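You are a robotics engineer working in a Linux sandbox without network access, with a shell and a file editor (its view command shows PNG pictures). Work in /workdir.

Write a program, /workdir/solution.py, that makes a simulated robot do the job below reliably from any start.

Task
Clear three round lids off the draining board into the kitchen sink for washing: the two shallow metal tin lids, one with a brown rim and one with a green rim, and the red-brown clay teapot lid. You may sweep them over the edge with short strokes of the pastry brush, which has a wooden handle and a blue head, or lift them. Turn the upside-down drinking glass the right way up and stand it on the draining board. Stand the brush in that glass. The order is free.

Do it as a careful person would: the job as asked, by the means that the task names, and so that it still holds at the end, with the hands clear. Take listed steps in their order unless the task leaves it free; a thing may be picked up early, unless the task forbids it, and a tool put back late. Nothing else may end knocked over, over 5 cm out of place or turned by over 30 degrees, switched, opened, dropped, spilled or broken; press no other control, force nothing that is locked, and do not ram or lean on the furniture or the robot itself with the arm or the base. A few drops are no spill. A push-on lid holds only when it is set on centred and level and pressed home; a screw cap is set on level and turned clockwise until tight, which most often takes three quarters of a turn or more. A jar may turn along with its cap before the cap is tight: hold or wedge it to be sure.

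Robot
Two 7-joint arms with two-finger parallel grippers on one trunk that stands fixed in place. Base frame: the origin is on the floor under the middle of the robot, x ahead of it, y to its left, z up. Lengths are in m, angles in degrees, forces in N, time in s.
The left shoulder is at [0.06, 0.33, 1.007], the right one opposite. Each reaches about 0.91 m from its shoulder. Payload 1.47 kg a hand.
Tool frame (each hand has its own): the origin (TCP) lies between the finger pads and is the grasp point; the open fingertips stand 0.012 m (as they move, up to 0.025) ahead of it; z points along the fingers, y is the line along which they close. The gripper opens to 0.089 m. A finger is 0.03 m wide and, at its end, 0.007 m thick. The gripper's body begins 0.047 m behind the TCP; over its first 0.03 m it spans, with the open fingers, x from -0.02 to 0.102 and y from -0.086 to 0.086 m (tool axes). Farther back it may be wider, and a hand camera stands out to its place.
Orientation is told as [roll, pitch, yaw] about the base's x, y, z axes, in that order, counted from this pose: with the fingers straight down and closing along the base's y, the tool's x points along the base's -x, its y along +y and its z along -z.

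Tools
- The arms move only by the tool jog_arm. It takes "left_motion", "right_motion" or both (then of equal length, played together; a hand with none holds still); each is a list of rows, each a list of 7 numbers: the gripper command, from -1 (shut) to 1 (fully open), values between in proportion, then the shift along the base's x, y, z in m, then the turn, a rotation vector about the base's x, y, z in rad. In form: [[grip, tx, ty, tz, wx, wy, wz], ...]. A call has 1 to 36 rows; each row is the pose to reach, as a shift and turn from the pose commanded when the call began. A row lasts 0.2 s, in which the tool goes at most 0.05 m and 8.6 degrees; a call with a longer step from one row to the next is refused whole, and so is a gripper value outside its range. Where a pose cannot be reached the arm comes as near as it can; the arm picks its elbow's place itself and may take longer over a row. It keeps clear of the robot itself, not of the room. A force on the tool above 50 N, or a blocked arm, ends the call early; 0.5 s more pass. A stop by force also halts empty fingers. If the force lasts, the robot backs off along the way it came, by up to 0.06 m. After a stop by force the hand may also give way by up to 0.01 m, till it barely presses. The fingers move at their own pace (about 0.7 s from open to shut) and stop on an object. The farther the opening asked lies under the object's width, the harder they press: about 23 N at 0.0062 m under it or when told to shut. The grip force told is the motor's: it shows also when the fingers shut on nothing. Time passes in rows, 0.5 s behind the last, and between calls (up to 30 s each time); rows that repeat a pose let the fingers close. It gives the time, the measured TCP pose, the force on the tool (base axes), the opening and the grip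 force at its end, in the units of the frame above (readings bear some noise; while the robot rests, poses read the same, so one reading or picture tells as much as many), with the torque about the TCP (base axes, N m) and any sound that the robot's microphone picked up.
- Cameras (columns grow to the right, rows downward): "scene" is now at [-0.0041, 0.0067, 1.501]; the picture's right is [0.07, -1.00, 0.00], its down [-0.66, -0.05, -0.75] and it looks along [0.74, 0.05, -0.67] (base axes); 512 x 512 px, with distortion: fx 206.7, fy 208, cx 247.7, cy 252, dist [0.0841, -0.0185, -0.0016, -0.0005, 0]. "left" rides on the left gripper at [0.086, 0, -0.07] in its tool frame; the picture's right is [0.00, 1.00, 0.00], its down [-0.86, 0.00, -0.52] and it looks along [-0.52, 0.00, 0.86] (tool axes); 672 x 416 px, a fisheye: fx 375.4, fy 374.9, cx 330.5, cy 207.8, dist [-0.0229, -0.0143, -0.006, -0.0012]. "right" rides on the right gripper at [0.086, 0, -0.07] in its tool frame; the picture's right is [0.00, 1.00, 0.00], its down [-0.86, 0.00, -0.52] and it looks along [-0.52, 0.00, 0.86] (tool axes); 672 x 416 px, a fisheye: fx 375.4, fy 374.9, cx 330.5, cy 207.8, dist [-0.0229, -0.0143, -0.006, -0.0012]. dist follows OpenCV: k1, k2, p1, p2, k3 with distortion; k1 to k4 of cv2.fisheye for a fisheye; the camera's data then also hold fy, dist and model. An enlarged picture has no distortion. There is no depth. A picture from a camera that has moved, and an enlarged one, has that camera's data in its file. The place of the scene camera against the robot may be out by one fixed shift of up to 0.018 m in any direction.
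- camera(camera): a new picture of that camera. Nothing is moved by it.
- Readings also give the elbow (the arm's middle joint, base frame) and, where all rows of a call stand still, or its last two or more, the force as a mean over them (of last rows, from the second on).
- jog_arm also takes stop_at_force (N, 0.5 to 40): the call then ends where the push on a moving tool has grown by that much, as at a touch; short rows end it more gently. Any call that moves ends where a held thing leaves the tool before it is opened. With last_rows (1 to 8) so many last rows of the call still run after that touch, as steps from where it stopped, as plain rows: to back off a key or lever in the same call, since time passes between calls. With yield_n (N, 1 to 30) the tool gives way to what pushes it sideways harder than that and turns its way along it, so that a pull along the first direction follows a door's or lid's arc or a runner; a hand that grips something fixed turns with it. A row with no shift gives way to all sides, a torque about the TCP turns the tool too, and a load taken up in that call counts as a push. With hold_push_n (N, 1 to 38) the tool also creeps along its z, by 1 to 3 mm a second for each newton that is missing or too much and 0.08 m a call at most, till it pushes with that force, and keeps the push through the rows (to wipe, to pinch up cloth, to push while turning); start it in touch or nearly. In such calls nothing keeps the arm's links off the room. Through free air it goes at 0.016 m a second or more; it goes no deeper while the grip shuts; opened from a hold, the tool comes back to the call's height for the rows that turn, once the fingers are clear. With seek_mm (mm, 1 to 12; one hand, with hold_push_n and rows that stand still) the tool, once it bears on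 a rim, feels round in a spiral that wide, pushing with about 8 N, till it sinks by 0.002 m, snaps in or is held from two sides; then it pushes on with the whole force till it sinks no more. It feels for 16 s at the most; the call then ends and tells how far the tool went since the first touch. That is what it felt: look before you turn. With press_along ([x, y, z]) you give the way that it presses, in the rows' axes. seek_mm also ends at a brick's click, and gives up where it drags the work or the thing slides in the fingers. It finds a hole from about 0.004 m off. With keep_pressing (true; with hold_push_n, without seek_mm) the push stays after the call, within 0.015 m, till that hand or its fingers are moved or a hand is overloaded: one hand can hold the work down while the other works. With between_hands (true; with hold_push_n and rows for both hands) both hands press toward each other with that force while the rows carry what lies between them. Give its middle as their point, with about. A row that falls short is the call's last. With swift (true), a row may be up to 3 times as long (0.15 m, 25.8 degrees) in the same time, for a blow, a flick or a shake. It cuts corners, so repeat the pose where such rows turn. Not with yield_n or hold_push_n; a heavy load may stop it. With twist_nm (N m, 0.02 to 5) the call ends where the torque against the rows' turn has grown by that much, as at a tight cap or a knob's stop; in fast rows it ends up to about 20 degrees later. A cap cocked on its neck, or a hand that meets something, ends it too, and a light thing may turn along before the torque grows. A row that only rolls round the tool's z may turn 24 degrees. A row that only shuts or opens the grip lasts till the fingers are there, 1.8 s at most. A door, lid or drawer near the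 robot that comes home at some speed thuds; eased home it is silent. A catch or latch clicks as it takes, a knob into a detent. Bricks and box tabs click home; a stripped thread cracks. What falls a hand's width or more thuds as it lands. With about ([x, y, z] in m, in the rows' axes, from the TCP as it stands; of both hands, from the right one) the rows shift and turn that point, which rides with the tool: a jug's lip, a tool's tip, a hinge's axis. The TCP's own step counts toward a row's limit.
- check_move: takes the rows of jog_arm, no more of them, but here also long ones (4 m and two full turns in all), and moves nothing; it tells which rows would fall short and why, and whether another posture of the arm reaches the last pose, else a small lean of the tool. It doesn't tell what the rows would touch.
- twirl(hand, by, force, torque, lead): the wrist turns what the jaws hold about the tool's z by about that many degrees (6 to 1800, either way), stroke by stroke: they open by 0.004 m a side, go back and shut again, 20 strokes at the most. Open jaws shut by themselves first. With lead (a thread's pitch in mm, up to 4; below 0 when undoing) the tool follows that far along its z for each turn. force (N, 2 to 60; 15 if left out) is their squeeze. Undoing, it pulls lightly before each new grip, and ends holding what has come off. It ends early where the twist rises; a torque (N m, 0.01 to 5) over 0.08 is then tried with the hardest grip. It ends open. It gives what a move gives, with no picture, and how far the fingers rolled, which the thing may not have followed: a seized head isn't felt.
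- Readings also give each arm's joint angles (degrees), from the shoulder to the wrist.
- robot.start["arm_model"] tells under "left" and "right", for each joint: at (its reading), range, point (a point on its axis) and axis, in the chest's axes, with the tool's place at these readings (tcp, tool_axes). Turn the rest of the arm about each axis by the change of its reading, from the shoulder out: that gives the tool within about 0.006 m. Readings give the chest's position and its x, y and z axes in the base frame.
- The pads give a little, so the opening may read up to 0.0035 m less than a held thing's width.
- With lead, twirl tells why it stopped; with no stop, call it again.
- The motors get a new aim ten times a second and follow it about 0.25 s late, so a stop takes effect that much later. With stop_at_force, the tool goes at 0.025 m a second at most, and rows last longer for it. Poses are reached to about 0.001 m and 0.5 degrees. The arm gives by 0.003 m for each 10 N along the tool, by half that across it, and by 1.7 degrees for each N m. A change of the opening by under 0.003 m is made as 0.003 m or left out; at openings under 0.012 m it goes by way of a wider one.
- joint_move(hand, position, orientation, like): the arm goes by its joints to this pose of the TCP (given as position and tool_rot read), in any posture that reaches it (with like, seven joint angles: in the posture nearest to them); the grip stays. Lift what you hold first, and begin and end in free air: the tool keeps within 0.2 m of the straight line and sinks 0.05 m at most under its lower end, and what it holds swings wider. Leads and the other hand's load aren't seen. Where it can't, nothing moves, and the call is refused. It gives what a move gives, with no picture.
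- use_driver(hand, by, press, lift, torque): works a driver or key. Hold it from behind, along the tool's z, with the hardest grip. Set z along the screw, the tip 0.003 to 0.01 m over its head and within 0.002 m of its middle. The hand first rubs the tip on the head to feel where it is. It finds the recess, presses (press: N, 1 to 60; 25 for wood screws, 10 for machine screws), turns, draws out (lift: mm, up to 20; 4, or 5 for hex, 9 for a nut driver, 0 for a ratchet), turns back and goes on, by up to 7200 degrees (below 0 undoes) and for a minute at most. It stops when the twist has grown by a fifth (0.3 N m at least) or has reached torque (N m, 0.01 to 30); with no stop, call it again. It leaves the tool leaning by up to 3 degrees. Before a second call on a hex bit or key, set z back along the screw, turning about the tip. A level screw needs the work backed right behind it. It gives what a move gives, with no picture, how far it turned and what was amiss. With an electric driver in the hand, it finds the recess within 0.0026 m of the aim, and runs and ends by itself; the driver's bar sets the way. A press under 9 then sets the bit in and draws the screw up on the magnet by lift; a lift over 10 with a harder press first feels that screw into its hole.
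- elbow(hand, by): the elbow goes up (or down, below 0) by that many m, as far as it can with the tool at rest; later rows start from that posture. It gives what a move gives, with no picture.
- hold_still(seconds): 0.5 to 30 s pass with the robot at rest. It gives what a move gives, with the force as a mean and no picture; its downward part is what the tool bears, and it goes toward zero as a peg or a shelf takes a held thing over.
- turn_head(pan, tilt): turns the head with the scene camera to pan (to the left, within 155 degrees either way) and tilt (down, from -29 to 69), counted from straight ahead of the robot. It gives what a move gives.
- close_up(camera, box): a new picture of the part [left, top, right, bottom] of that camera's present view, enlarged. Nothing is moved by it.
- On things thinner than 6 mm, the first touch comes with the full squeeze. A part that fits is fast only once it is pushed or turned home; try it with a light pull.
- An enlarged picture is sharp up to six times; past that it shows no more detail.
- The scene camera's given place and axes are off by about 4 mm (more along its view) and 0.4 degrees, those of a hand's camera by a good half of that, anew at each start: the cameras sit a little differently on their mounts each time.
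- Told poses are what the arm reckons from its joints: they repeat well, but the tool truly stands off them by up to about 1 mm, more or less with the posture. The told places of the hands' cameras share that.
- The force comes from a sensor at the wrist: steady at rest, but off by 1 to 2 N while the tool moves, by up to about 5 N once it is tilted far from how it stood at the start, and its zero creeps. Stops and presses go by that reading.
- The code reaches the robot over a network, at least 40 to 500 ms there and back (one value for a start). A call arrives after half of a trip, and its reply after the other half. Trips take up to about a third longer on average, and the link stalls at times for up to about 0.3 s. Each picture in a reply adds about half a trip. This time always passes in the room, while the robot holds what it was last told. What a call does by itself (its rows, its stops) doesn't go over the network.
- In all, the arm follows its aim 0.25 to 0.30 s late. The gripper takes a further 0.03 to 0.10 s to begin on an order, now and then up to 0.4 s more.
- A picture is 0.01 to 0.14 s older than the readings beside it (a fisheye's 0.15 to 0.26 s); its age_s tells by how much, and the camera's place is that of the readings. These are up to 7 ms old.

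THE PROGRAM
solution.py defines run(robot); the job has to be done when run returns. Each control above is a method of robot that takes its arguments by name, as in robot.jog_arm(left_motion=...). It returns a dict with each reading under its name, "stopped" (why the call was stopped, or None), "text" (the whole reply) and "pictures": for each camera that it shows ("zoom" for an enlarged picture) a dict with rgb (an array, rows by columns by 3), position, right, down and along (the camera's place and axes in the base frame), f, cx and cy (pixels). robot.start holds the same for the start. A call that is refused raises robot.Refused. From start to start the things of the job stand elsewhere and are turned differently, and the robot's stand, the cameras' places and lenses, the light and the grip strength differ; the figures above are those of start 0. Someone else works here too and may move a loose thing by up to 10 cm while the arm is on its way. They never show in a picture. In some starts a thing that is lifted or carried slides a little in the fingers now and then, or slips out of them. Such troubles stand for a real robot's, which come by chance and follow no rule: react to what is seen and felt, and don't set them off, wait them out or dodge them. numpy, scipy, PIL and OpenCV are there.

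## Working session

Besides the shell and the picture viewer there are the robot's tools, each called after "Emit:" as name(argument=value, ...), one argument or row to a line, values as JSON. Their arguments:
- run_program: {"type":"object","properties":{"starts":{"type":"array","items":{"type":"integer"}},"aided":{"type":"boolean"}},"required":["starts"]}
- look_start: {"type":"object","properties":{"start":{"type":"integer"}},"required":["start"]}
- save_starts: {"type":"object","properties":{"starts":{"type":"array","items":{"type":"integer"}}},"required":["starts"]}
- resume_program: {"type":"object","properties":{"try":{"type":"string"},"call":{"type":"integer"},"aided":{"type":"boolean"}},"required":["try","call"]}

Start 0 reads:
time_s: 0.0
left_position: [0.3642, 0.1434, 1.2298]
left_tool_rot: [0.1, 0.0, -0.1]
left_wrist_force: [0.0, 0.0, 0.0]
left_ft_torque: [0.0, 0.0, 0.0]
left_gripper_width: 0.0888
left_grip_force: 0.0
left_joint angles: [61.4, -16.6, -22.1, 88.1, -6.5, 107.2, -141.9]
left_elbow: [0.06, 0.3719, 1.3019]
right_position: [0.3085, -0.0861, 1.2711]
right_tool_rot: [0.0, 0.0, 0.0]
right_wrist_force: [0.0, 0.0, 0.0]
right_ft_torque: [0.0, 0.0, 0.0]
right_gripper_width: 0.0888
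right_grip_force: 0.0
right_joint angles: [38.8, -11.4, 4.4, 76.7, 0.9, 114.7, -136.5]
right_elbow: [0.052, -0.3312, 1.3051]
chest position: [-0.0002, 0.0, 1.007]
chest axes: [[1.0, -0.0002, 0.0], [0.0002, 1.0, 0.0], [0.0, 0.0, 1.0]]
head pan, tilt: [3.9, 41.7]
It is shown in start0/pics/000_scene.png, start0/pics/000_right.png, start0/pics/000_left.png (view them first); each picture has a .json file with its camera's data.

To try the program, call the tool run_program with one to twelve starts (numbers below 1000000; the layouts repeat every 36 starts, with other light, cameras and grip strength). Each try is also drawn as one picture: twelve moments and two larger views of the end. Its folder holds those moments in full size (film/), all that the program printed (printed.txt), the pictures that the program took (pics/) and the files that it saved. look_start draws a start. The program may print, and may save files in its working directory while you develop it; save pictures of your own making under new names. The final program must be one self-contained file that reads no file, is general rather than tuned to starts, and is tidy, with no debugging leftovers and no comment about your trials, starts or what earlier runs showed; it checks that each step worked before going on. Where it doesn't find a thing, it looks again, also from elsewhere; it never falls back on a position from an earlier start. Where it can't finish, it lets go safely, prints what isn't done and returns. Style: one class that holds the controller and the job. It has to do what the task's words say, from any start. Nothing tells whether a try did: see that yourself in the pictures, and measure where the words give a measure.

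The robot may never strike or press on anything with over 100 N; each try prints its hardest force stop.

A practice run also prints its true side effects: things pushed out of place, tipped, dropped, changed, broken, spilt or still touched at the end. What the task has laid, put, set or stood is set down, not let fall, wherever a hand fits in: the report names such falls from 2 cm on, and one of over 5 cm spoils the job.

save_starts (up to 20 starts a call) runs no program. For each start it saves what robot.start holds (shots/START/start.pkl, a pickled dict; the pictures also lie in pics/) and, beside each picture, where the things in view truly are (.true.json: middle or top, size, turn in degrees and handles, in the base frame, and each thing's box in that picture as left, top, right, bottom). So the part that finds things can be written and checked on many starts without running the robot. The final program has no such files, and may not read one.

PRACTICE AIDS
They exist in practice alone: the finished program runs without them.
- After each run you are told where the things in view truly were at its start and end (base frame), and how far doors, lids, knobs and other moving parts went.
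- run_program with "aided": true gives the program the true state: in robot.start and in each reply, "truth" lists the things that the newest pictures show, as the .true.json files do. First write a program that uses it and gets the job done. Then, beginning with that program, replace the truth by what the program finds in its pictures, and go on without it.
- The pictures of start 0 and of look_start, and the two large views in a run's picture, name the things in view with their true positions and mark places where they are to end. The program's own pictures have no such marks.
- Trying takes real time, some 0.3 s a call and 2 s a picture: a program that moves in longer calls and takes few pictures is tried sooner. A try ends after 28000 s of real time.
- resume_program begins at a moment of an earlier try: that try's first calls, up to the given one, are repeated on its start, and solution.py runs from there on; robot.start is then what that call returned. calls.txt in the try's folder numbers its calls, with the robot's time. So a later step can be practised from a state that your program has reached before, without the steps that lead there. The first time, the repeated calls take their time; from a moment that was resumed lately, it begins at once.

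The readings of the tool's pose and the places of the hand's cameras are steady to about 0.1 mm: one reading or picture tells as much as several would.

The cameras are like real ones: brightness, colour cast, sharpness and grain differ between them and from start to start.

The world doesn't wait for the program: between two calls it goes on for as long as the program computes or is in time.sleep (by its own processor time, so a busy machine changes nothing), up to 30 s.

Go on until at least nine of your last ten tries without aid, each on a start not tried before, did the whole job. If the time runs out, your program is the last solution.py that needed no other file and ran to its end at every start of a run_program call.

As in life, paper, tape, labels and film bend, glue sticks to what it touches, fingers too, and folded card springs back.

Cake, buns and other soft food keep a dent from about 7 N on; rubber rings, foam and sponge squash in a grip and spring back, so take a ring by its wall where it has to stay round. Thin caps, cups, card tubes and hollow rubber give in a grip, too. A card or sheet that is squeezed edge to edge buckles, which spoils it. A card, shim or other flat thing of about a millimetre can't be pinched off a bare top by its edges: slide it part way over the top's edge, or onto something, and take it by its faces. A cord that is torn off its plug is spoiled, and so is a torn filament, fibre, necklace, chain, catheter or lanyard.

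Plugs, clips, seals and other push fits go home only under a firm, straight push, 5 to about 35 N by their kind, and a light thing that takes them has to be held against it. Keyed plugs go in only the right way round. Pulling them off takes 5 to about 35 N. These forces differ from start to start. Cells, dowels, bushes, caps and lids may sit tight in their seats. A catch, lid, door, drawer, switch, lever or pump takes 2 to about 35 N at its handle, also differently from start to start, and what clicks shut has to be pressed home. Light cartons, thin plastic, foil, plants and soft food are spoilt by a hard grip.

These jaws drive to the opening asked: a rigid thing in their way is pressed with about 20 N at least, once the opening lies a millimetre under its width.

```bash
cd /workdir; ls -laR . | head -50; cat start0/pics/*.json
```

```text
.:
total 16
drwxr-xr-x  4 agent agent 4096 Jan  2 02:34 .
drwxr-xr-x 22 root  root  4096 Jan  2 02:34 ..
drwxr-xr-x  2 agent agent 4096 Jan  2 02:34 pics
drwxr-xr-x  3 agent agent 4096 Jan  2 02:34 start0

./pics:
total 8
drwxr-xr-x 2 agent agent 4096 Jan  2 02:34 .
drwxr-xr-x 4 agent agent 4096 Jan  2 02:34 ..

./start0:
total 12
drwxr-xr-x 3 agent agent 4096 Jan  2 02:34 .
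drwxr-xr-x 4 agent agent 4096 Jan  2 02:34 ..
drwxr-xr-x 2 agent agent 4096 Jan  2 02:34 pics

./start0/pics:
total 1116
drwxr-xr-x 2 agent agent   4096 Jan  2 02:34 .
drwxr-xr-x 3 agent agent   4096 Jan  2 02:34 ..
-rw-r--r-- 1 agent agent    270 Jan  1  1970 000_left.json
-rw-r--r-- 1 agent agent 385923 Jan  1  1970 000_left.png
-rw-r--r-- 1 agent agent    276 Jan  1  1970 000_right.json
-rw-r--r-- 1 agent agent 351117 Jan  1  1970 000_right.png
-rw-r--r-- 1 agent agent    276 Jan  1  1970 000_scene.json
-rw-r--r-- 1 agent agent 380909 Jan  1  1970 000_scene.png
{"position": [0.2772, 0.143, 1.3002], "right": [0.0021, 1.0, 0.0], "down": [0.8563, -0.0018, 0.5166], "along": [0.5166, -0.0011, -0.8563], "f": 375.4, "cx": 330.5, "cy": 207.8, "fy": 374.9, "dist": [-0.0229, -0.0143, -0.006, -0.0012], "model": "fisheye", "age_s": 0.234}{"position": [0.2228, -0.0861, 1.3428], "right": [0.0009, 1.0, -0.0011], "down": [0.8558, -0.0001, 0.5173], "along": [0.5173, -0.0014, -0.8558], "f": 375.4, "cx": 330.5, "cy": 207.8, "fy": 374.9, "dist": [-0.0229, -0.0143, -0.006, -0.0012], "model": "fisheye", "age_s": 0.227}{"position": [-0.0041, 0.0067, 1.501], "right": [0.0683, -0.9977, 0.0], "down": [-0.6637, -0.0454, -0.7466], "along": [0.7449, 0.051, -0.6652], "f": 206.7, "cx": 247.7, "cy": 252.0, "fy": 208.0, "dist": [0.0841, -0.0185, -0.0016, -0.0005, 0], "model": "radial", "age_s": 0.02}
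```

View /workdir/start0/pics/000_scene.png

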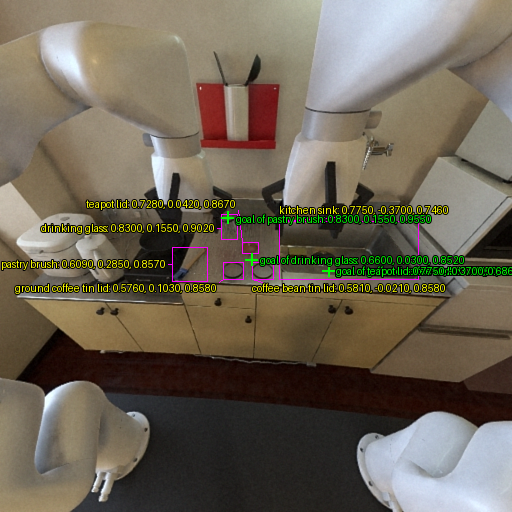

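View /workdir/start0/pics/000_right.png

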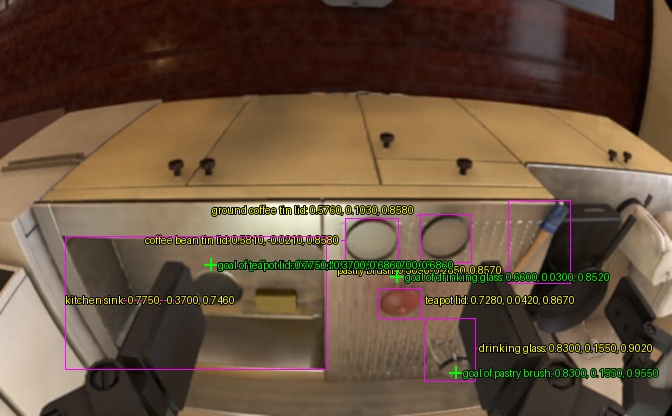

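View /workdir/start0/pics/000_left.png

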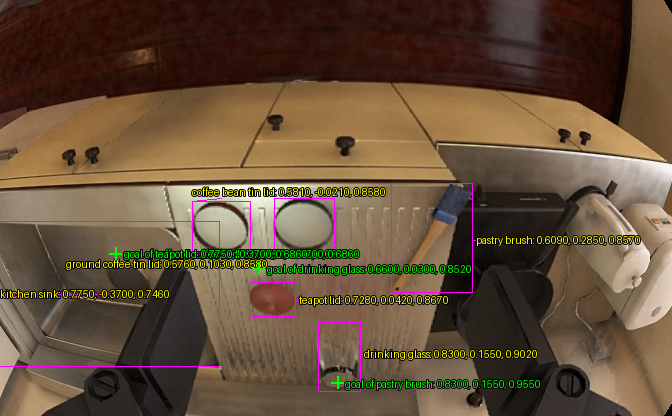

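Emit:
save_starts(
  starts=[0,1,2,3,4,5,6,7,8,9,10,11,12,13,14,15,16,17],
)

```text
shots/0: start.pkl, pics/000_scene.true.json, pics/000_right.true.json, pics/000_left.true.json
shots/1: start.pkl, pics/000_scene.true.json, pics/000_right.true.json, pics/000_left.true.json
shots/2: start.pkl, pics/000_scene.true.json, pics/000_right.true.json, pics/000_left.true.json
shots/3: start.pkl, pics/000_scene.true.json, pics/000_right.true.json, pics/000_left.true.json
shots/4: start.pkl, pics/000_scene.true.json, pics/000_right.true.json, pics/000_left.true.json
shots/5: start.pkl, pics/000_scene.true.json, pics/000_right.true.json, pics/000_left.true.json
shots/6: start.pkl, pics/000_scene.true.json, pics/000_right.true.json, pics/000_left.true.json
shots/7: start.pkl, pics/000_scene.true.json, pics/000_right.true.json, pics/000_left.true.json
shots/8: start.pkl, pics/000_scene.true.json, pics/000_right.true.json, pics/000_left.true.json
shots/9: start.pkl, pics/000_scene.true.json, pics/000_right.true.json, pics/000_left.true.json
shots/10: start.pkl, pics/000_scene.true.json, pics/000_right.true.json, pics/000_left.true.json
shots/11: start.pkl, pics/000_scene.true.json, pics/000_right.true.json, pics/000_left.true.json
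shots/12: start.pkl, pics/000_scene.true.json, pics/000_right.true.json, pics/000_left.true.json
shots/13: start.pkl, pics/000_scene.true.json, pics/000_right.true.json, pics/000_left.true.json
shots/14: start.pkl, pics/000_scene.true.json, pics/000_right.true.json, pics/000_left.true.json
shots/15: start.pkl, pics/000_scene.true.json, pics/000_right.true.json, pics/000_left.true.json
shots/16: start.pkl, pics/000_scene.true.json, pics/000_right.true.json, pics/000_left.true.json
shots/17: start.pkl, pics/000_scene.true.json, pics/000_right.true.json, pics/000_left.true.json
```

```bash
cd /workdir; nproc; free -g; python3 -c "import cv2, scipy, numpy, sys; print(cv2.__version__, scipy.__version__, numpy.__version__, sys.version)"; pip list 2>/dev/null | head -60
```

```text
2
               total        used        free      shared  buff/cache   available
Mem:               3           0           3           0           0           3
Swap:              0           0           0
4.12.0 1.16.1 2.3.5 3.13.15 (main, Aug  5 2026, 12:25:43) [GCC 15.3.0]
```

Emit:
save_starts(
  starts=[18,19,20,21,22,23],
)

```text
shots/18: start.pkl, pics/000_scene.true.json, pics/000_right.true.json, pics/000_left.true.json
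shots/19: start.pkl, pics/000_scene.true.json, pics/000_right.true.json, pics/000_left.true.json
shots/20: start.pkl, pics/000_scene.true.json, pics/000_right.true.json, pics/000_left.true.json
shots/21: start.pkl, pics/000_scene.true.json, pics/000_right.true.json, pics/000_left.true.json
shots/22: start.pkl, pics/000_scene.true.json, pics/000_right.true.json, pics/000_left.true.json
shots/23: start.pkl, pics/000_scene.true.json, pics/000_right.true.json, pics/000_left.true.json
```

```bash
cd /workdir; ls shots/0/pics; cat shots/0/pics/000_scene.true.json; echo; python3 -c "
import pickle
d=pickle.load(open('shots/0/start.pkl','rb'))
for k,v in d.items():
    if k=='pictures':
        for c,p in v.items(): print(c,{a:(b.shape if hasattr(b,'shape') else b) for a,b in p.items()})
    else: print(k,':',v)
"
```

```text
000_left.json
000_left.png
000_left.true.json
000_right.json
000_right.png
000_right.true.json
000_scene.json
000_scene.png
000_scene.true.json
{"time_s": 0.0, "things": [{"name": "coffee bean tin lid", "centre": [0.581, -0.021, 0.858], "size": [0.085, 0.085, 0.012], "yaw": 58.0, "tilt": 0, "foot_top_z": [0.852, 0.864], "box": [252, 262, 273, 279]}, {"name": "kitchen sink", "centre": [0.775, -0.37, 0.746], "size": [0.544, 0.374, 0.199], "yaw": -90.0, "tilt": 0, "foot_top_z": [0.646, 0.845], "box": [279, 221, 418, 279]}, {"name": "ground coffee tin lid", "centre": [0.576, 0.103, 0.858], "size": [0.085, 0.085, 0.012], "yaw": -11.0, "tilt": 0, "foot_top_z": [0.852, 0.864], "box": [223, 262, 243, 279]}, {"name": "teapot lid", "centre": [0.728, 0.042, 0.867], "size": [0.078, 0.078, 0.03], "yaw": 120.0, "tilt": 0, "foot_top_z": [0.852, 0.882], "box": [242, 242, 258, 253]}, {"name": "drinking glass", "centre": [0.83, 0.155, 0.902], "size": [0.082, 0.078, 0.1], "yaw":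 -90.0, "tilt": 180, "foot_top_z": [0.852, 0.952], "box": [221, 214, 237, 239]}, {"name": "draining board", "top": [0.66, 0.03, 0.852], "size": [0.2, 0.2], "yaw": -90.0}, {"name": "pastry brush", "centre": [0.609, 0.285, 0.857], "size": [0.206, 0.036, 0.011], "yaw": 158.0, "tilt": 4, "foot_top_z": [0.85, 0.864], "handles": [[0.645, 0.27, 0.857]], "box": [172, 247, 207, 281]}]}
stopped : None
text : time_s: 0.0
left_position: [0.3642, 0.1434, 1.2298]
left_tool_rot: [0.1, 0.0, -0.1]
left_wrist_force: [0.0, 0.0, 0.0]
left_ft_torque: [0.0, 0.0, 0.0]
left_gripper_width: 0.0888
left_grip_force: 0.0
left_joint angles: [61.4, -16.6, -22.1, 88.1, -6.5, 107.2, -141.9]
left_elbow: [0.06, 0.3719, 1.3019]
right_position: [0.3085, -0.0861, 1.2711]
right_tool_rot: [0.0, 0.0, 0.0]
right_wrist_force: [0.0, 0.0, 0.0]
right_ft_torque: [0.0, 0.0, 0.0]
right_gripper_width: 0.0888
right_grip_force: 0.0
right_joint angles: [38.8, -11.4, 4.4, 76.7, 0.9, 114.7, -136.5]
right_elbow: [0.052, -0.3312, 1.3051]
chest position: [-0.0002, 0.0, 1.007]
chest axes: [[1.0, -0.0002, 0.0], [0.0002, 1.0, 0.0], [0.0, 0.0, 1.0]]
head pan, tilt: [3.9, 41.7]
time_s : 0.0
left_position : [0.3642, 0.1434, 1.2298]
left_tool_rot : [0.1, 0.0, -0.1]
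left_wrist_force : [0.0, 0.0, 0.0]
left_ft_torque : [0.0, 0.0, 0.0]
left_gripper_width : 0.0888
left_grip_force : 0.0
left_joint angles : [61.4, -16.6, -22.1, 88.1, -6.5, 107.2, -141.9]
left_elbow : [0.06, 0.3719, 1.3019]
right_position : [0.3085, -0.0861, 1.2711]
right_tool_rot : [0.0, 0.0, 0.0]
right_wrist_force : [0.0, 0.0, 0.0]
right_ft_torque : [0.0, 0.0, 0.0]
right_gripper_width : 0.0888
right_grip_force : 0.0
right_joint angles : [38.8, -11.4, 4.4, 76.7, 0.9, 114.7, -136.5]
right_elbow : [0.052, -0.3312, 1.3051]
chest position : [-0.0002, 0.0, 1.007]
chest axes : [[1.0, -0.0002, 0.0], [0.0002, 1.0, 0.0], [0.0, 0.0, 1.0]]
head pan, tilt : [3.9, 41.7]
scene {'position': (3,), 'right': (3,), 'down': (3,), 'along': (3,), 'f': 206.7, 'cx': 247.7, 'cy': 252.0, 'fy': 208.0, 'dist': (5,), 'model': 'radial', 'age_s': 0.02, 'rgb': (512, 512, 3)}
right {'position': (3,), 'right': (3,), 'down': (3,), 'along': (3,), 'f': 375.4, 'cx': 330.5, 'cy': 207.8, 'fy': 374.9, 'dist': (4,), 'model': 'fisheye', 'age_s': 0.227, 'rgb': (416, 672, 3)}
left {'position': (3,), 'right': (3,), 'down': (3,), 'along': (3,), 'f': 375.4, 'cx': 330.5, 'cy': 207.8, 'fy': 374.9, 'dist': (4,), 'model': 'fisheye', 'age_s': 0.234, 'rgb': (416, 672, 3)}
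arm_model : {'left': {'at': [61.42, -16.55, -22.15, 88.11, -6.47, 107.24, -141.89], 'range': [[-175.0, 175.0], [-116.0, 118.0], [-175.0, 175.0], [-3.0, 181.0], [-175.0, 175.0], [-95.0, 178.0], [-175.0, 175.0]], 'point': [[0.06, 0.33, 0.0], [0.06, 0.33, 0.0], [0.0201, 0.4033, 0.2809], [0.0597, 0.3718, 0.2947], [0.3045, 0.1904, 0.4694], [0.3045, 0.1904, 0.4694], [0.3641, 0.1436, 0.3723]], 'axis': [[0.0, 0.0, -1.0], [0.8781, 0.4785, 0.0], [0.1363, -0.2501, -0.9586], [0.6404, 0.7605, -0.1074], [-0.751, 0.5906, -0.2953], [0.6181, 0.7861, 0.0003], [0.0007, -0.001, 1.0]], 'slides': [False, False, False, False, False, False, False], 'tcp': [0.364, 0.1437, 0.2226], 'tool_axes': [[-1.0, 0.0012, 0.0007], [0.0012, 1.0, 0.001], [-0.0007, 0.001, -1.0]]}, 'right': {'at': [38.78, -11.44, 4.41, 76.7, 0.94, 114.68, -136.5], 'range': [[-175.0, 175.0], [-116.0, 118.0], [-175.0, 175.0], [-3.0, 181.0], [-175.0, 175.0], [-95.0, 178.0], [-175.0, 175.0]], 'point': [[0.06, -0.33, 0.0], [0.06, -0.33, 0.0], [0.0147, -0.3664, 0.2872], [0.0522, -0.3311, 0.2976], [0.2535, -0.1382, 0.5111], [0.2535, -0.1382, 0.5111], [0.3087, -0.0859, 0.4141]], 'axis': [[0.0, 0.0, 1.0], [-0.6263, 0.7796, 0.0], [-0.1546, -0.1242, 0.9801], [-0.6832, 0.7301, -0.0152], [0.659, 0.6254, 0.4178], [-0.6883, 0.7255, -0.0003], [0.0005, 0.0, -1.0]], 'slides': [False, False, False, False, False, False, False], 'tcp': [0.3088, -0.0859, 0.2643], 'tool_axes': [[-1.0, 0.0002, -0.0005], [0.0002, 1.0, 0.0], [0.0005, 0.0, -1.0]]}}
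```

```bash
cd /workdir; python3 -c "
import json,pickle
for s in range(24):
    T={}
    for c in ['scene','left','right']:
        for t in json.load(open(f'shots/{s}/pics/000_{c}.true.json'))['things']: T[t['name']]=t
    d=pickle.load(open(f'shots/{s}/start.pkl','rb'))
    print('---',s,d['left_position'],d['left_tool_rot'],d['right_position'],d['right_tool_rot'],d['head pan, tilt'],d['chest position'], d['pictures']['scene']['position'])
    for n in sorted(T):
        t=T[n]; print('   ',n.ljust(22),t.get('centre',t.get('top')),t['size'],t['yaw'],t.get('tilt'),t.get('foot_top_z'),t.get('handles',''))
"
```

```text
--- 0 [0.3642, 0.1434, 1.2298] [0.1, 0.0, -0.1] [0.3085, -0.0861, 1.2711] [0.0, 0.0, 0.0] [3.9, 41.7] [-0.0002, 0.0, 1.007] [-0.0041  0.0067  1.501 ]
    coffee bean tin lid    [0.581, -0.021, 0.858] [0.085, 0.085, 0.012] 58.0 0 [0.852, 0.864] 
    draining board         [0.66, 0.03, 0.852] [0.2, 0.2] -90.0 None None 
    drinking glass         [0.83, 0.155, 0.902] [0.082, 0.078, 0.1] -90.0 180 [0.852, 0.952] 
    ground coffee tin lid  [0.576, 0.103, 0.858] [0.085, 0.085, 0.012] -11.0 0 [0.852, 0.864] 
    kitchen sink           [0.775, -0.37, 0.746] [0.544, 0.374, 0.199] -90.0 0 [0.646, 0.845] 
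    pastry brush           [0.609, 0.285, 0.857] [0.206, 0.036, 0.011] 158.0 4 [0.85, 0.864] [[0.645, 0.27, 0.857]]
    teapot lid             [0.728, 0.042, 0.867] [0.078, 0.078, 0.03] 120.0 0 [0.852, 0.882] 
--- 1 [0.3515, 0.1716, 1.2218] [0.0, -0.1, -0.1] [0.368, -0.133, 1.1943] [0.1, 0.0, 0.1] [2.2, 46.8] [0.0, -0.0001, 1.0071] [-0.0091  0.0036  1.4925]
    coffee bean tin lid    [0.581, 0.033, 0.858] [0.085, 0.085, 0.012] 128.0 0 [0.852, 0.864] 
    draining board         [0.66, 0.08, 0.852] [0.2, 0.2] -90.0 None None 
    drinking glass         [0.83, 0.205, 0.902] [0.082, 0.078, 0.1] -90.0 180 [0.852, 0.952] 
    ground coffee tin lid  [0.583, 0.16, 0.858] [0.085, 0.085, 0.012] -105.0 0 [0.852, 0.864] 
    kitchen sink           [0.775, -0.32, 0.746] [0.544, 0.374, 0.199] -90.0 0 [0.646, 0.845] 
    pastry brush           [0.718, 0.239, 0.858] [0.206, 0.036, 0.011] -68.0 0 [0.852, 0.863] [[0.704, 0.275, 0.857]]
    teapot lid             [0.725, 0.009, 0.867] [0.078, 0.078, 0.03] -117.0 0 [0.852, 0.882] 
--- 2 [0.3409, 0.1925, 1.2135] [-0.1, -0.1, 0.0] [0.3746, -0.1131, 1.2402] [0.0, 0.0, 0.0] [7.0, 35.1] [-0.0001, -0.0, 1.0069] [9.0000e-04 1.2700e-02 1.5126e+00]
    coffee bean tin lid    [0.563, -0.007, 0.858] [0.085, 0.085, 0.012] 39.0 0 [0.852, 0.864] 
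    draining board         [0.66, 0.08, 0.852] [0.2, 0.2] -90.0 None None 
    drinking glass         [0.83, 0.205, 0.902] [0.082, 0.078, 0.1] -90.0 180 [0.852, 0.952] 
    ground coffee tin lid  [0.564, 0.142, 0.858] [0.085, 0.085, 0.012] -169.0 0 [0.852, 0.864] 
    kitchen sink           [0.775, -0.32, 0.746] [0.544, 0.374, 0.199] -90.0 0 [0.646, 0.845] 
    pastry brush           [0.605, 0.299, 0.857] [0.206, 0.036, 0.011] -179.0 0 [0.851, 0.863] [[0.644, 0.3, 0.857]]
    teapot lid             [0.706, 0.021, 0.867] [0.078, 0.078, 0.03] -69.0 0 [0.852, 0.882] 
--- 3 [0.3937, 0.2426, 1.1772] [0.1, 0.1, -0.1] [0.3798, -0.0954, 1.1816] [0.0, 0.0, 0.0] [1.3, 38.3] [0.0001, -0.0001, 1.007] [-8.000e-04  2.300e-03  1.507e+00]
    coffee bean tin lid    [0.642, 0.027, 0.858] [0.085, 0.085, 0.012] -157.0 0 [0.852, 0.864] 
    draining board         [0.66, 0.08, 0.852] [0.2, 0.2] -90.0 None None 
    drinking glass         [0.83, 0.205, 0.902] [0.082, 0.078, 0.1] -90.0 180 [0.852, 0.952] 
    ground coffee tin lid  [0.715, 0.188, 0.858] [0.085, 0.085, 0.012] -72.0 0 [0.852, 0.864] 
    kitchen sink           [0.775, -0.32, 0.746] [0.544, 0.374, 0.199] -90.0 0 [0.646, 0.845] 
    pastry brush           [0.775, 0.331, 0.857] [0.206, 0.036, 0.011] -164.0 0 [0.851, 0.863] [[0.812, 0.341, 0.856]]
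    teapot lid             [0.767, 0.049, 0.867] [0.078, 0.078, 0.03] -85.0 0 [0.852, 0.882] 
--- 4 [0.3512, 0.174, 1.1739] [0.0, -0.1, -0.1] [0.3697, -0.1297, 1.1932] [0.0, 0.0, 0.0] [5.5, 41.1] [0.0002, 0.0004, 1.007] [-0.0037  0.0095  1.502 ]
    coffee bean tin lid    [0.574, 0.038, 0.858] [0.085, 0.085, 0.012] 134.0 0 [0.852, 0.864] 
    draining board         [0.66, 0.08, 0.852] [0.2, 0.2] -90.0 None None 
    drinking glass         [0.83, 0.205, 0.902] [0.082, 0.078, 0.1] -90.0 180 [0.852, 0.952] 
    ground coffee tin lid  [0.621, 0.172, 0.858] [0.085, 0.085, 0.012] 119.0 0 [0.852, 0.864] 
    kitchen sink           [0.775, -0.32, 0.746] [0.544, 0.374, 0.199] -90.0 0 [0.646, 0.845] 
    pastry brush           [0.609, 0.317, 0.858] [0.206, 0.036, 0.011] 177.0 0 [0.852, 0.863] [[0.648, 0.315, 0.857]]
    teapot lid             [0.757, 0.001, 0.867] [0.078, 0.078, 0.03] 76.0 0 [0.852, 0.882] 
--- 5 [0.3174, 0.2283, 1.2607] [-0.1, 0.0, -0.2] [0.3769, -0.1045, 1.2273] [0.0, 0.0, -0.1] [-4.5, 51.1] [0.0001, 0.0001, 1.0069] [-0.0141 -0.0069  1.4857]
    coffee bean tin lid    [0.588, 0.049, 0.858] [0.085, 0.085, 0.012] -161.0 0 [0.852, 0.864] 
    draining board         [0.66, 0.13, 0.852] [0.2, 0.2] -90.0 None None 
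    drinking glass         [0.83, 0.255, 0.902] [0.082, 0.078, 0.1] -90.0 180 [0.852, 0.952] 
    ground coffee tin lid  [0.623, 0.223, 0.858] [0.085, 0.085, 0.012] 47.0 0 [0.852, 0.864] 
    kitchen sink           [0.775, -0.27, 0.746] [0.544, 0.374, 0.199] -90.0 0 [0.646, 0.845] 
    pastry brush           [0.605, 0.331, 0.857] [0.206, 0.036, 0.011] 6.0 0 [0.851, 0.863] [[0.567, 0.327, 0.857]]
    teapot lid             [0.759, 0.059, 0.867] [0.078, 0.078, 0.03] -13.0 0 [0.852, 0.882] 
--- 6 [0.3549, 0.1657, 1.2129] [0.0, -0.1, 0.0] [0.3691, -0.1313, 1.1719] [-0.1, 0.0, 0.0] [3.0, 44.5] [-0.0001, -0.0, 1.0069] [-0.0067  0.0049  1.4963]
    coffee bean tin lid    [0.564, -0.007, 0.858] [0.085, 0.085, 0.012] -77.0 0 [0.852, 0.864] 
    draining board         [0.66, 0.08, 0.852] [0.2, 0.2] -90.0 None None 
    drinking glass         [0.83, 0.205, 0.902] [0.082, 0.078, 0.1] -90.0 180 [0.852, 0.952] 
    ground coffee tin lid  [0.56, 0.153, 0.858] [0.085, 0.085, 0.012] -109.0 0 [0.852, 0.864] 
    kitchen sink           [0.775, -0.32, 0.746] [0.544, 0.374, 0.199] -90.0 0 [0.646, 0.845] 
    pastry brush           [0.661, 0.199, 0.858] [0.206, 0.036, 0.011] 81.0 0 [0.852, 0.863] [[0.655, 0.161, 0.857]]
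    teapot lid             [0.683, 0.012, 0.867] [0.078, 0.078, 0.03] 30.0 0 [0.852, 0.882] 
--- 7 [0.3014, 0.2509, 1.2411] [-0.1, 0.0, 0.1] [0.3782, -0.1023, 1.2105] [0.0, 0.0, -0.1] [-4.2, 44.8] [-0.0001, 0.0001, 1.0069] [-0.0072 -0.007   1.4957]
    coffee bean tin lid    [0.616, 0.043, 0.858] [0.085, 0.085, 0.012] -74.0 0 [0.852, 0.864] 
    draining board         [0.66, 0.13, 0.852] [0.2, 0.2] -90.0 None None 
    drinking glass         [0.83, 0.255, 0.902] [0.082, 0.078, 0.1] -90.0 180 [0.852, 0.952] 
    ground coffee tin lid  [0.703, 0.239, 0.858] [0.085, 0.085, 0.012] 31.0 0 [0.852, 0.864] 
    kitchen sink           [0.775, -0.27, 0.746] [0.544, 0.374, 0.199] -90.0 0 [0.646, 0.845] 
    pastry brush           [0.605, 0.362, 0.858] [0.206, 0.036, 0.011] 171.0 0 [0.852, 0.863] [[0.643, 0.356, 0.857]]
    teapot lid             [0.584, 0.188, 0.867] [0.078, 0.078, 0.03] -170.0 0 [0.852, 0.882] 
--- 8 [0.334, 0.2041, 1.2022] [-0.1, 0.0, 0.0] [0.3072, -0.0897, 1.252] [0.0, 0.1, 0.1] [-1.2, 44.3] [0.0001, -0.0, 1.007] [-0.0064 -0.0019  1.4966]
    coffee bean tin lid    [0.558, 0.023, 0.858] [0.085, 0.085, 0.012] 177.0 0 [0.852, 0.864] 
    draining board         [0.66, 0.08, 0.852] [0.2, 0.2] -90.0 None None 
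    drinking glass         [0.83, 0.205, 0.902] [0.082, 0.078, 0.1] -90.0 180 [0.852, 0.952] 
    ground coffee tin lid  [0.556, 0.163, 0.858] [0.085, 0.085, 0.012] 177.0 0 [0.852, 0.864] 
    kitchen sink           [0.775, -0.32, 0.746] [0.544, 0.374, 0.199] -90.0 0 [0.646, 0.845] 
    pastry brush           [0.723, 0.222, 0.858] [0.206, 0.036, 0.011] 77.0 0 [0.852, 0.863] [[0.714, 0.184, 0.857]]
    teapot lid             [0.733, 0.034, 0.867] [0.078, 0.078, 0.03] 156.0 0 [0.852, 0.882] 
--- 9 [0.3984, 0.2367, 1.1846] [0.0, 0.0, 0.0] [0.3106, -0.077, 1.2402] [0.0, 0.0, 0.1] [1.3, 49.0] [-0.0001, 0.0, 1.0069] [-0.0114  0.002   1.4891]
    coffee bean tin lid    [0.565, 0.005, 0.858] [0.085, 0.085, 0.012] -176.0 0 [0.852, 0.864] 
    draining board         [0.66, 0.08, 0.852] [0.2, 0.2] -90.0 None None 
    drinking glass         [0.83, 0.205, 0.902] [0.082, 0.078, 0.1] -90.0 180 [0.852, 0.952] 
    ground coffee tin lid  [0.667, 0.171, 0.858] [0.085, 0.085, 0.012] 159.0 0 [0.852, 0.864] 
    kitchen sink           [0.775, -0.32, 0.746] [0.544, 0.374, 0.199] -90.0 0 [0.646, 0.845] 
    pastry brush           [0.638, 0.291, 0.858] [0.206, 0.036, 0.011] -1.0 0 [0.852, 0.863] [[0.599, 0.292, 0.857]]
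    teapot lid             [0.755, -0.003, 0.867] [0.078, 0.078, 0.03] -41.0 0 [0.852, 0.882] 
--- 10 [0.3535, 0.1688, 1.2486] [0.0, 0.0, 0.0] [0.3727, -0.1207, 1.2383] [0.0, -0.1, 0.0] [5.1, 35.7] [-0.0001, 0.0001, 1.007] [9.0000e-04 9.1000e-03 1.5116e+00]
    coffee bean tin lid    [0.566, 0.02, 0.858] [0.085, 0.085, 0.012] -99.0 0 [0.852, 0.864] 
    draining board         [0.66, 0.08, 0.852] [0.2, 0.2] -90.0 None None 
    drinking glass         [0.83, 0.205, 0.902] [0.082, 0.078, 0.1] -90.0 180 [0.852, 0.952] 
    ground coffee tin lid  [0.688, 0.126, 0.858] [0.085, 0.085, 0.012] 30.0 0 [0.852, 0.864] 
    kitchen sink           [0.775, -0.32, 0.746] [0.544, 0.374, 0.199] -90.0 0 [0.646, 0.845] 
    pastry brush           [0.595, 0.334, 0.857] [0.206, 0.036, 0.011] -168.0 0 [0.851, 0.863] [[0.633, 0.342, 0.856]]
    teapot lid             [0.708, -0.012, 0.867] [0.078, 0.078, 0.03] 146.0 0 [0.852, 0.882] 
--- 11 [0.3596, 0.1557, 1.1951] [0.0, 0.0, 0.0] [0.3119, -0.0721, 1.2603] [0.0, 0.0, 0.0] [0.3, 48.6] [-0.0, 0.0002, 1.007] [-1.1000e-02  5.0000e-04  1.4895e+00]
    coffee bean tin lid    [0.574, -0.009, 0.858] [0.085, 0.085, 0.012] 28.0 0 [0.852, 0.864] 
    draining board         [0.66, 0.08, 0.852] [0.2, 0.2] -90.0 None None 
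    drinking glass         [0.83, 0.205, 0.902] [0.082, 0.078, 0.1] -90.0 180 [0.852, 0.952] 
    ground coffee tin lid  [0.554, 0.177, 0.858] [0.085, 0.085, 0.012] 176.0 0 [0.852, 0.864] 
    kitchen sink           [0.775, -0.32, 0.746] [0.544, 0.374, 0.199] -90.0 0 [0.646, 0.845] 
    pastry brush           [0.693, 0.195, 0.858] [0.206, 0.036, 0.011] 127.0 0 [0.852, 0.863] [[0.716, 0.164, 0.857]]
    teapot lid             [0.7, -0.01, 0.867] [0.078, 0.078, 0.03] 1.0 0 [0.852, 0.882] 
--- 12 [0.3368, 0.1998, 1.204] [0.1, 0.1, 0.0] [0.3784, -0.1018, 1.2072] [0.0, 0.0, 0.0] [-6.7, 43.4] [0.0001, 0.0001, 1.0071] [-0.0061 -0.0112  1.4981]
    coffee bean tin lid    [0.63, 0.017, 0.858] [0.085, 0.085, 0.012] 50.0 0 [0.852, 0.864] 
    draining board         [0.66, 0.08, 0.852] [0.2, 0.2] -90.0 None None 
    drinking glass         [0.83, 0.205, 0.902] [0.082, 0.078, 0.1] -90.0 180 [0.852, 0.952] 
    ground coffee tin lid  [0.594, 0.145, 0.858] [0.085, 0.085, 0.012] -158.0 0 [0.852, 0.864] 
    kitchen sink           [0.775, -0.32, 0.746] [0.544, 0.374, 0.199] -90.0 0 [0.646, 0.845] 
    pastry brush           [0.6, 0.236, 0.857] [0.206, 0.036, 0.011] -178.0 0 [0.852, 0.863] [[0.639, 0.238, 0.857]]
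    teapot lid             [0.767, 0.079, 0.867] [0.078, 0.078, 0.03] -178.0 0 [0.852, 0.882] 
--- 13 [0.3179, 0.2304, 1.2171] [0.1, -0.1, 0.1] [0.3093, -0.0823, 1.2463] [0.0, 0.0, 0.0] [4.3, 49.8] [0.0, 0.0001, 1.0071] [-0.0127  0.0067  1.4877]
    coffee bean tin lid    [0.647, 0.038, 0.858] [0.085, 0.085, 0.012] 21.0 0 [0.852, 0.864] 
    draining board         [0.66, 0.08, 0.852] [0.2, 0.2] -90.0 None None 
    drinking glass         [0.83, 0.205, 0.902] [0.082, 0.078, 0.1] -90.0 180 [0.852, 0.952] 
    ground coffee tin lid  [0.577, 0.176, 0.858] [0.085, 0.085, 0.012] 76.0 0 [0.852, 0.864] 
    kitchen sink           [0.775, -0.32, 0.746] [0.544, 0.374, 0.199] -90.0 0 [0.646, 0.845] 
    pastry brush           [0.794, 0.308, 0.858] [0.206, 0.036, 0.011] 14.0 0 [0.852, 0.863] [[0.757, 0.298, 0.857]]
    teapot lid             [0.765, 0.08, 0.867] [0.078, 0.078, 0.03] -2.0 0 [0.852, 0.882] 
--- 14 [0.3113, 0.2366, 1.2605] [0.0, -0.1, 0.0] [0.3189, -0.0339, 1.2312] [0.0, 0.0, -0.1] [-3.5, 52.6] [0.0, 0.0, 1.007] [-0.0159 -0.0053  1.4834]
    coffee bean tin lid    [0.572, 0.066, 0.858] [0.085, 0.085, 0.012] 58.0 0 [0.852, 0.864] 
    draining board         [0.66, 0.13, 0.852] [0.2, 0.2] -90.0 None None 
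    drinking glass         [0.83, 0.255, 0.902] [0.082, 0.078, 0.1] -90.0 180 [0.852, 0.952] 
    ground coffee tin lid  [0.592, 0.226, 0.858] [0.085, 0.085, 0.012] 66.0 0 [0.852, 0.864] 
    kitchen sink           [0.775, -0.27, 0.746] [0.544, 0.374, 0.199] -90.0 0 [0.646, 0.845] 
    pastry brush           [0.67, 0.39, 0.857] [0.206, 0.036, 0.011] 166.0 4 [0.85, 0.864] [[0.708, 0.381, 0.857]]
    teapot lid             [0.721, 0.157, 0.867] [0.078, 0.078, 0.03] -38.0 0 [0.852, 0.882] 
--- 15 [0.3452, 0.1847, 1.2594] [0.0, 0.0, 0.0] [0.309, -0.0847, 1.2595] [0.0, 0.0, 0.0] [3.1, 40.6] [-0.0, -0.0, 1.007] [-0.003   0.0054  1.5028]
    coffee bean tin lid    [0.557, 0.026, 0.858] [0.085, 0.085, 0.012] 127.0 0 [0.852, 0.864] 
    draining board         [0.66, 0.08, 0.852] [0.2, 0.2] -90.0 None None 
    drinking glass         [0.83, 0.205, 0.902] [0.082, 0.078, 0.1] -90.0 180 [0.852, 0.952] 
    ground coffee tin lid  [0.579, 0.176, 0.858] [0.085, 0.085, 0.012] 174.0 0 [0.852, 0.864] 
    kitchen sink           [0.775, -0.32, 0.746] [0.544, 0.374, 0.199] -90.0 0 [0.646, 0.845] 
    pastry brush           [0.712, 0.254, 0.858] [0.206, 0.036, 0.011] -105.0 0 [0.852, 0.863] [[0.722, 0.291, 0.857]]
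    teapot lid             [0.717, 0.051, 0.867] [0.078, 0.078, 0.03] 107.0 0 [0.852, 0.882] 
--- 16 [0.3368, 0.1994, 1.2378] [0.1, 0.2, 0.0] [0.3786, -0.1022, 1.2385] [0.0, -0.1, 0.0] [-2.0, 50.6] [0.0002, -0.0001, 1.007] [-0.0134 -0.0031  1.4865]
    coffee bean tin lid    [0.551, -0.018, 0.858] [0.085, 0.085, 0.012] 91.0 0 [0.852, 0.864] 
    draining board         [0.66, 0.08, 0.852] [0.2, 0.2] -90.0 None None 
    drinking glass         [0.83, 0.205, 0.902] [0.082, 0.078, 0.1] -90.0 180 [0.852, 0.952] 
    ground coffee tin lid  [0.556, 0.141, 0.858] [0.085, 0.085, 0.012] 6.0 0 [0.852, 0.864] 
    kitchen sink           [0.775, -0.32, 0.746] [0.544, 0.374, 0.199] -90.0 0 [0.646, 0.845] 
    pastry brush           [0.742, 0.324, 0.857] [0.206, 0.036, 0.011] 28.0 5 [0.85, 0.865] [[0.708, 0.306, 0.857]]
    teapot lid             [0.759, 0.018, 0.867] [0.078, 0.078, 0.03] 18.0 0 [0.852, 0.882] 
--- 17 [0.356, 0.1636, 1.1968] [-0.1, -0.1, 0.0] [0.3119, -0.0701, 1.2654] [-0.1, 0.1, 0.0] [-5.7, 39.4] [-0.0002, -0.0002, 1.0071] [-0.0022 -0.01    1.505 ]
    coffee bean tin lid    [0.587, 0.007, 0.858] [0.085, 0.085, 0.012] 141.0 0 [0.852, 0.864] 
    draining board         [0.66, 0.08, 0.852] [0.2, 0.2] -90.0 None None 
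    drinking glass         [0.83, 0.205, 0.902] [0.082, 0.078, 0.1] -90.0 180 [0.852, 0.952] 
    ground coffee tin lid  [0.552, 0.146, 0.858] [0.085, 0.085, 0.012] 110.0 0 [0.852, 0.864] 
    kitchen sink           [0.775, -0.32, 0.746] [0.544, 0.374, 0.199] -90.0 0 [0.646, 0.845] 
    pastry brush           [0.843, 0.31, 0.857] [0.206, 0.036, 0.011] 176.0 0 [0.852, 0.863] [[0.882, 0.308, 0.857]]
    teapot lid             [0.766, 0.018, 0.867] [0.078, 0.078, 0.03] 144.0 0 [0.852, 0.882] 
--- 18 [0.3351, 0.203, 1.2551] [0.0, 0.0, 0.0] [0.3698, -0.1297, 1.1963] [-0.1, 0.0, 0.0] [-1.8, 36.7] [0.0001, 0.0001, 1.0071] [ 5.0000e-04 -3.3000e-03  1.5098e+00]
    coffee bean tin lid    [0.6, 0.03, 0.858] [0.085, 0.085, 0.012] -90.0 0 [0.852, 0.864] 
    draining board         [0.66, 0.08, 0.852] [0.2, 0.2] -90.0 None None 
    drinking glass         [0.83, 0.205, 0.902] [0.082, 0.078, 0.1] -90.0 180 [0.852, 0.952] 
    ground coffee tin lid  [0.566, 0.158, 0.858] [0.085, 0.085, 0.012] 152.0 0 [0.852, 0.864] 
    kitchen sink           [0.775, -0.32, 0.746] [0.544, 0.374, 0.199] -90.0 0 [0.646, 0.845] 
    pastry brush           [0.618, 0.291, 0.858] [0.206, 0.036, 0.011] -168.0 0 [0.852, 0.863] [[0.656, 0.299, 0.857]]
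    teapot lid             [0.729, 0.089, 0.867] [0.078, 0.078, 0.03] 132.0 0 [0.852, 0.882] 
--- 19 [0.3086, 0.2418, 1.2336] [0.1, -0.2, 0.1] [0.3767, -0.1064, 1.2228] [0.0, 0.1, 0.0] [-1.5, 38.4] [0.0001, 0.0001, 1.0067] [-9.0000e-04 -2.6000e-03  1.5066e+00]
    coffee bean tin lid    [0.617, 0.061, 0.858] [0.085, 0.085, 0.012] 142.0 0 [0.852, 0.864] 
    draining board         [0.66, 0.13, 0.852] [0.2, 0.2] -90.0 None None 
    drinking glass         [0.83, 0.255, 0.902] [0.082, 0.078, 0.1] -90.0 180 [0.852, 0.952] 
    ground coffee tin lid  [0.558, 0.201, 0.858] [0.085, 0.085, 0.012] 104.0 0 [0.852, 0.864] 
    kitchen sink           [0.775, -0.27, 0.746] [0.544, 0.374, 0.199] -90.0 0 [0.646, 0.845] 
    pastry brush           [0.739, 0.248, 0.858] [0.206, 0.036, 0.011] 81.0 0 [0.852, 0.863] [[0.733, 0.21, 0.857]]
    teapot lid             [0.732, 0.068, 0.867] [0.078, 0.078, 0.03] -2.0 0 [0.852, 0.882] 
--- 20 [0.3456, 0.1847, 1.1916] [-0.1, 0.0, 0.0] [0.3732, -0.1197, 1.1716] [0.0, 0.1, -0.1] [10.0, 41.0] [-0.0001, -0.0, 1.0071] [-0.0046  0.0172  1.5022]
    coffee bean tin lid    [0.586, 0.028, 0.858] [0.085, 0.085, 0.012] -93.0 0 [0.852, 0.864] 
    draining board         [0.66, 0.08, 0.852] [0.2, 0.2] -90.0 None None 
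    drinking glass         [0.83, 0.205, 0.902] [0.082, 0.078, 0.1] -90.0 180 [0.852, 0.952] 
    ground coffee tin lid  [0.566, 0.146, 0.858] [0.085, 0.085, 0.012] -3.0 0 [0.852, 0.864] 
    kitchen sink           [0.775, -0.32, 0.746] [0.544, 0.374, 0.199] -90.0 0 [0.646, 0.845] 
    pastry brush           [0.601, 0.354, 0.856] [0.206, 0.036, 0.011] 171.0 1 [0.849, 0.863] [[0.639, 0.348, 0.856]]
    teapot lid             [0.683, 0.172, 0.867] [0.078, 0.078, 0.03] -178.0 0 [0.852, 0.882] 
--- 21 [0.3871, 0.2528, 1.1644] [0.0, 0.1, -0.1] [0.3151, -0.0534, 1.2428] [0.0, -0.2, 0.1] [-3.1, 45.9] [-0.0, 0.0, 1.007] [-0.0082 -0.0052  1.494 ]
    coffee bean tin lid    [0.586, 0.052, 0.858] [0.085, 0.085, 0.012] 148.0 0 [0.852, 0.864] 
    draining board         [0.66, 0.13, 0.852] [0.2, 0.2] -90.0 None None 
    drinking glass         [0.83, 0.255, 0.902] [0.082, 0.078, 0.1] -90.0 180 [0.852, 0.952] 
    ground coffee tin lid  [0.66, 0.209, 0.858] [0.085, 0.085, 0.012] 57.0 0 [0.852, 0.864] 
    kitchen sink           [0.775, -0.27, 0.746] [0.544, 0.374, 0.199] -90.0 0 [0.646, 0.845] 
    pastry brush           [0.752, 0.382, 0.857] [0.206, 0.036, 0.011] 29.0 3 [0.85, 0.864] [[0.718, 0.363, 0.857]]
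    teapot lid             [0.714, 0.031, 0.867] [0.078, 0.078, 0.03] -85.0 0 [0.852, 0.882] 
--- 22 [0.3437, 0.1881, 1.236] [-0.1, 0.0, -0.1] [0.3685, -0.1334, 1.2017] [0.0, 0.0, 0.0] [-6.9, 38.0] [0.0002, -0.0, 1.007] [-1.3000e-03 -1.2200e-02  1.5074e+00]
    coffee bean tin lid    [0.556, -0.037, 0.858] [0.085, 0.085, 0.012] 84.0 0 [0.852, 0.864] 
    draining board         [0.66, 0.03, 0.852] [0.2, 0.2] -90.0 None None 
    drinking glass         [0.83, 0.155, 0.902] [0.082, 0.078, 0.1] -90.0 180 [0.852, 0.952] 
    ground coffee tin lid  [0.622, 0.131, 0.858] [0.085, 0.085, 0.012] -51.0 0 [0.852, 0.864] 
    kitchen sink           [0.775, -0.37, 0.746] [0.544, 0.374, 0.199] -90.0 0 [0.646, 0.845] 
    pastry brush           [0.784, 0.31, 0.856] [0.206, 0.036, 0.011] -178.0 2 [0.849, 0.863] [[0.823, 0.311, 0.855]]
    teapot lid             [0.708, -0.034, 0.867] [0.078, 0.078, 0.03] 83.0 0 [0.852, 0.882] 
--- 23 [0.339, 0.1957, 1.2377] [0.0, 0.0, 0.0] [0.3027, -0.1034, 1.2667] [0.1, 0.0, 0.0] [3.4, 43.2] [-0.0001, 0.0, 1.007] [-0.0054  0.0057  1.4984]
    coffee bean tin lid    [0.624, 0.037, 0.858] [0.085, 0.085, 0.012] -75.0 0 [0.852, 0.864] 
    draining board         [0.66, 0.08, 0.852] [0.2, 0.2] -90.0 None None 
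    drinking glass         [0.83, 0.205, 0.902] [0.082, 0.078, 0.1] -90.0 180 [0.852, 0.952] 
    ground coffee tin lid  [0.571, 0.181, 0.858] [0.085, 0.085, 0.012] 90.0 0 [0.852, 0.864] 
    kitchen sink           [0.775, -0.32, 0.746] [0.544, 0.374, 0.199] -90.0 0 [0.646, 0.845] 
    pastry brush           [0.635, 0.346, 0.857] [0.206, 0.036, 0.011] -166.0 1 [0.85, 0.864] [[0.673, 0.355, 0.856]]
    teapot lid             [0.75, 0.09, 0.867] [0.078, 0.078, 0.03] -110.0 0 [0.852, 0.882] 
```

```bash
cd /workdir; mkdir -p tmp; python3 -c "
from PIL import Image
ims=[Image.open(f'shots/{s}/pics/000_left.png') for s in [1,3,5,7,13,17]]
W,H=ims[0].size
o=Image.new('RGB',(W*2,H*3))
for i,m in enumerate(ims): o.paste(m,((i%2)*W,(i//2)*H))
o.save('tmp/m.png')
ims=[Image.open(f'shots/{s}/pics/000_right.png') for s in [1,3,5,7,13,17]]
o=Image.new('RGB',(W*2,H*3))
for i,m in enumerate(ims): o.paste(m,((i%2)*W,(i//2)*H))
o.save('tmp/m2.png')
"
```

```text
(no output)
```

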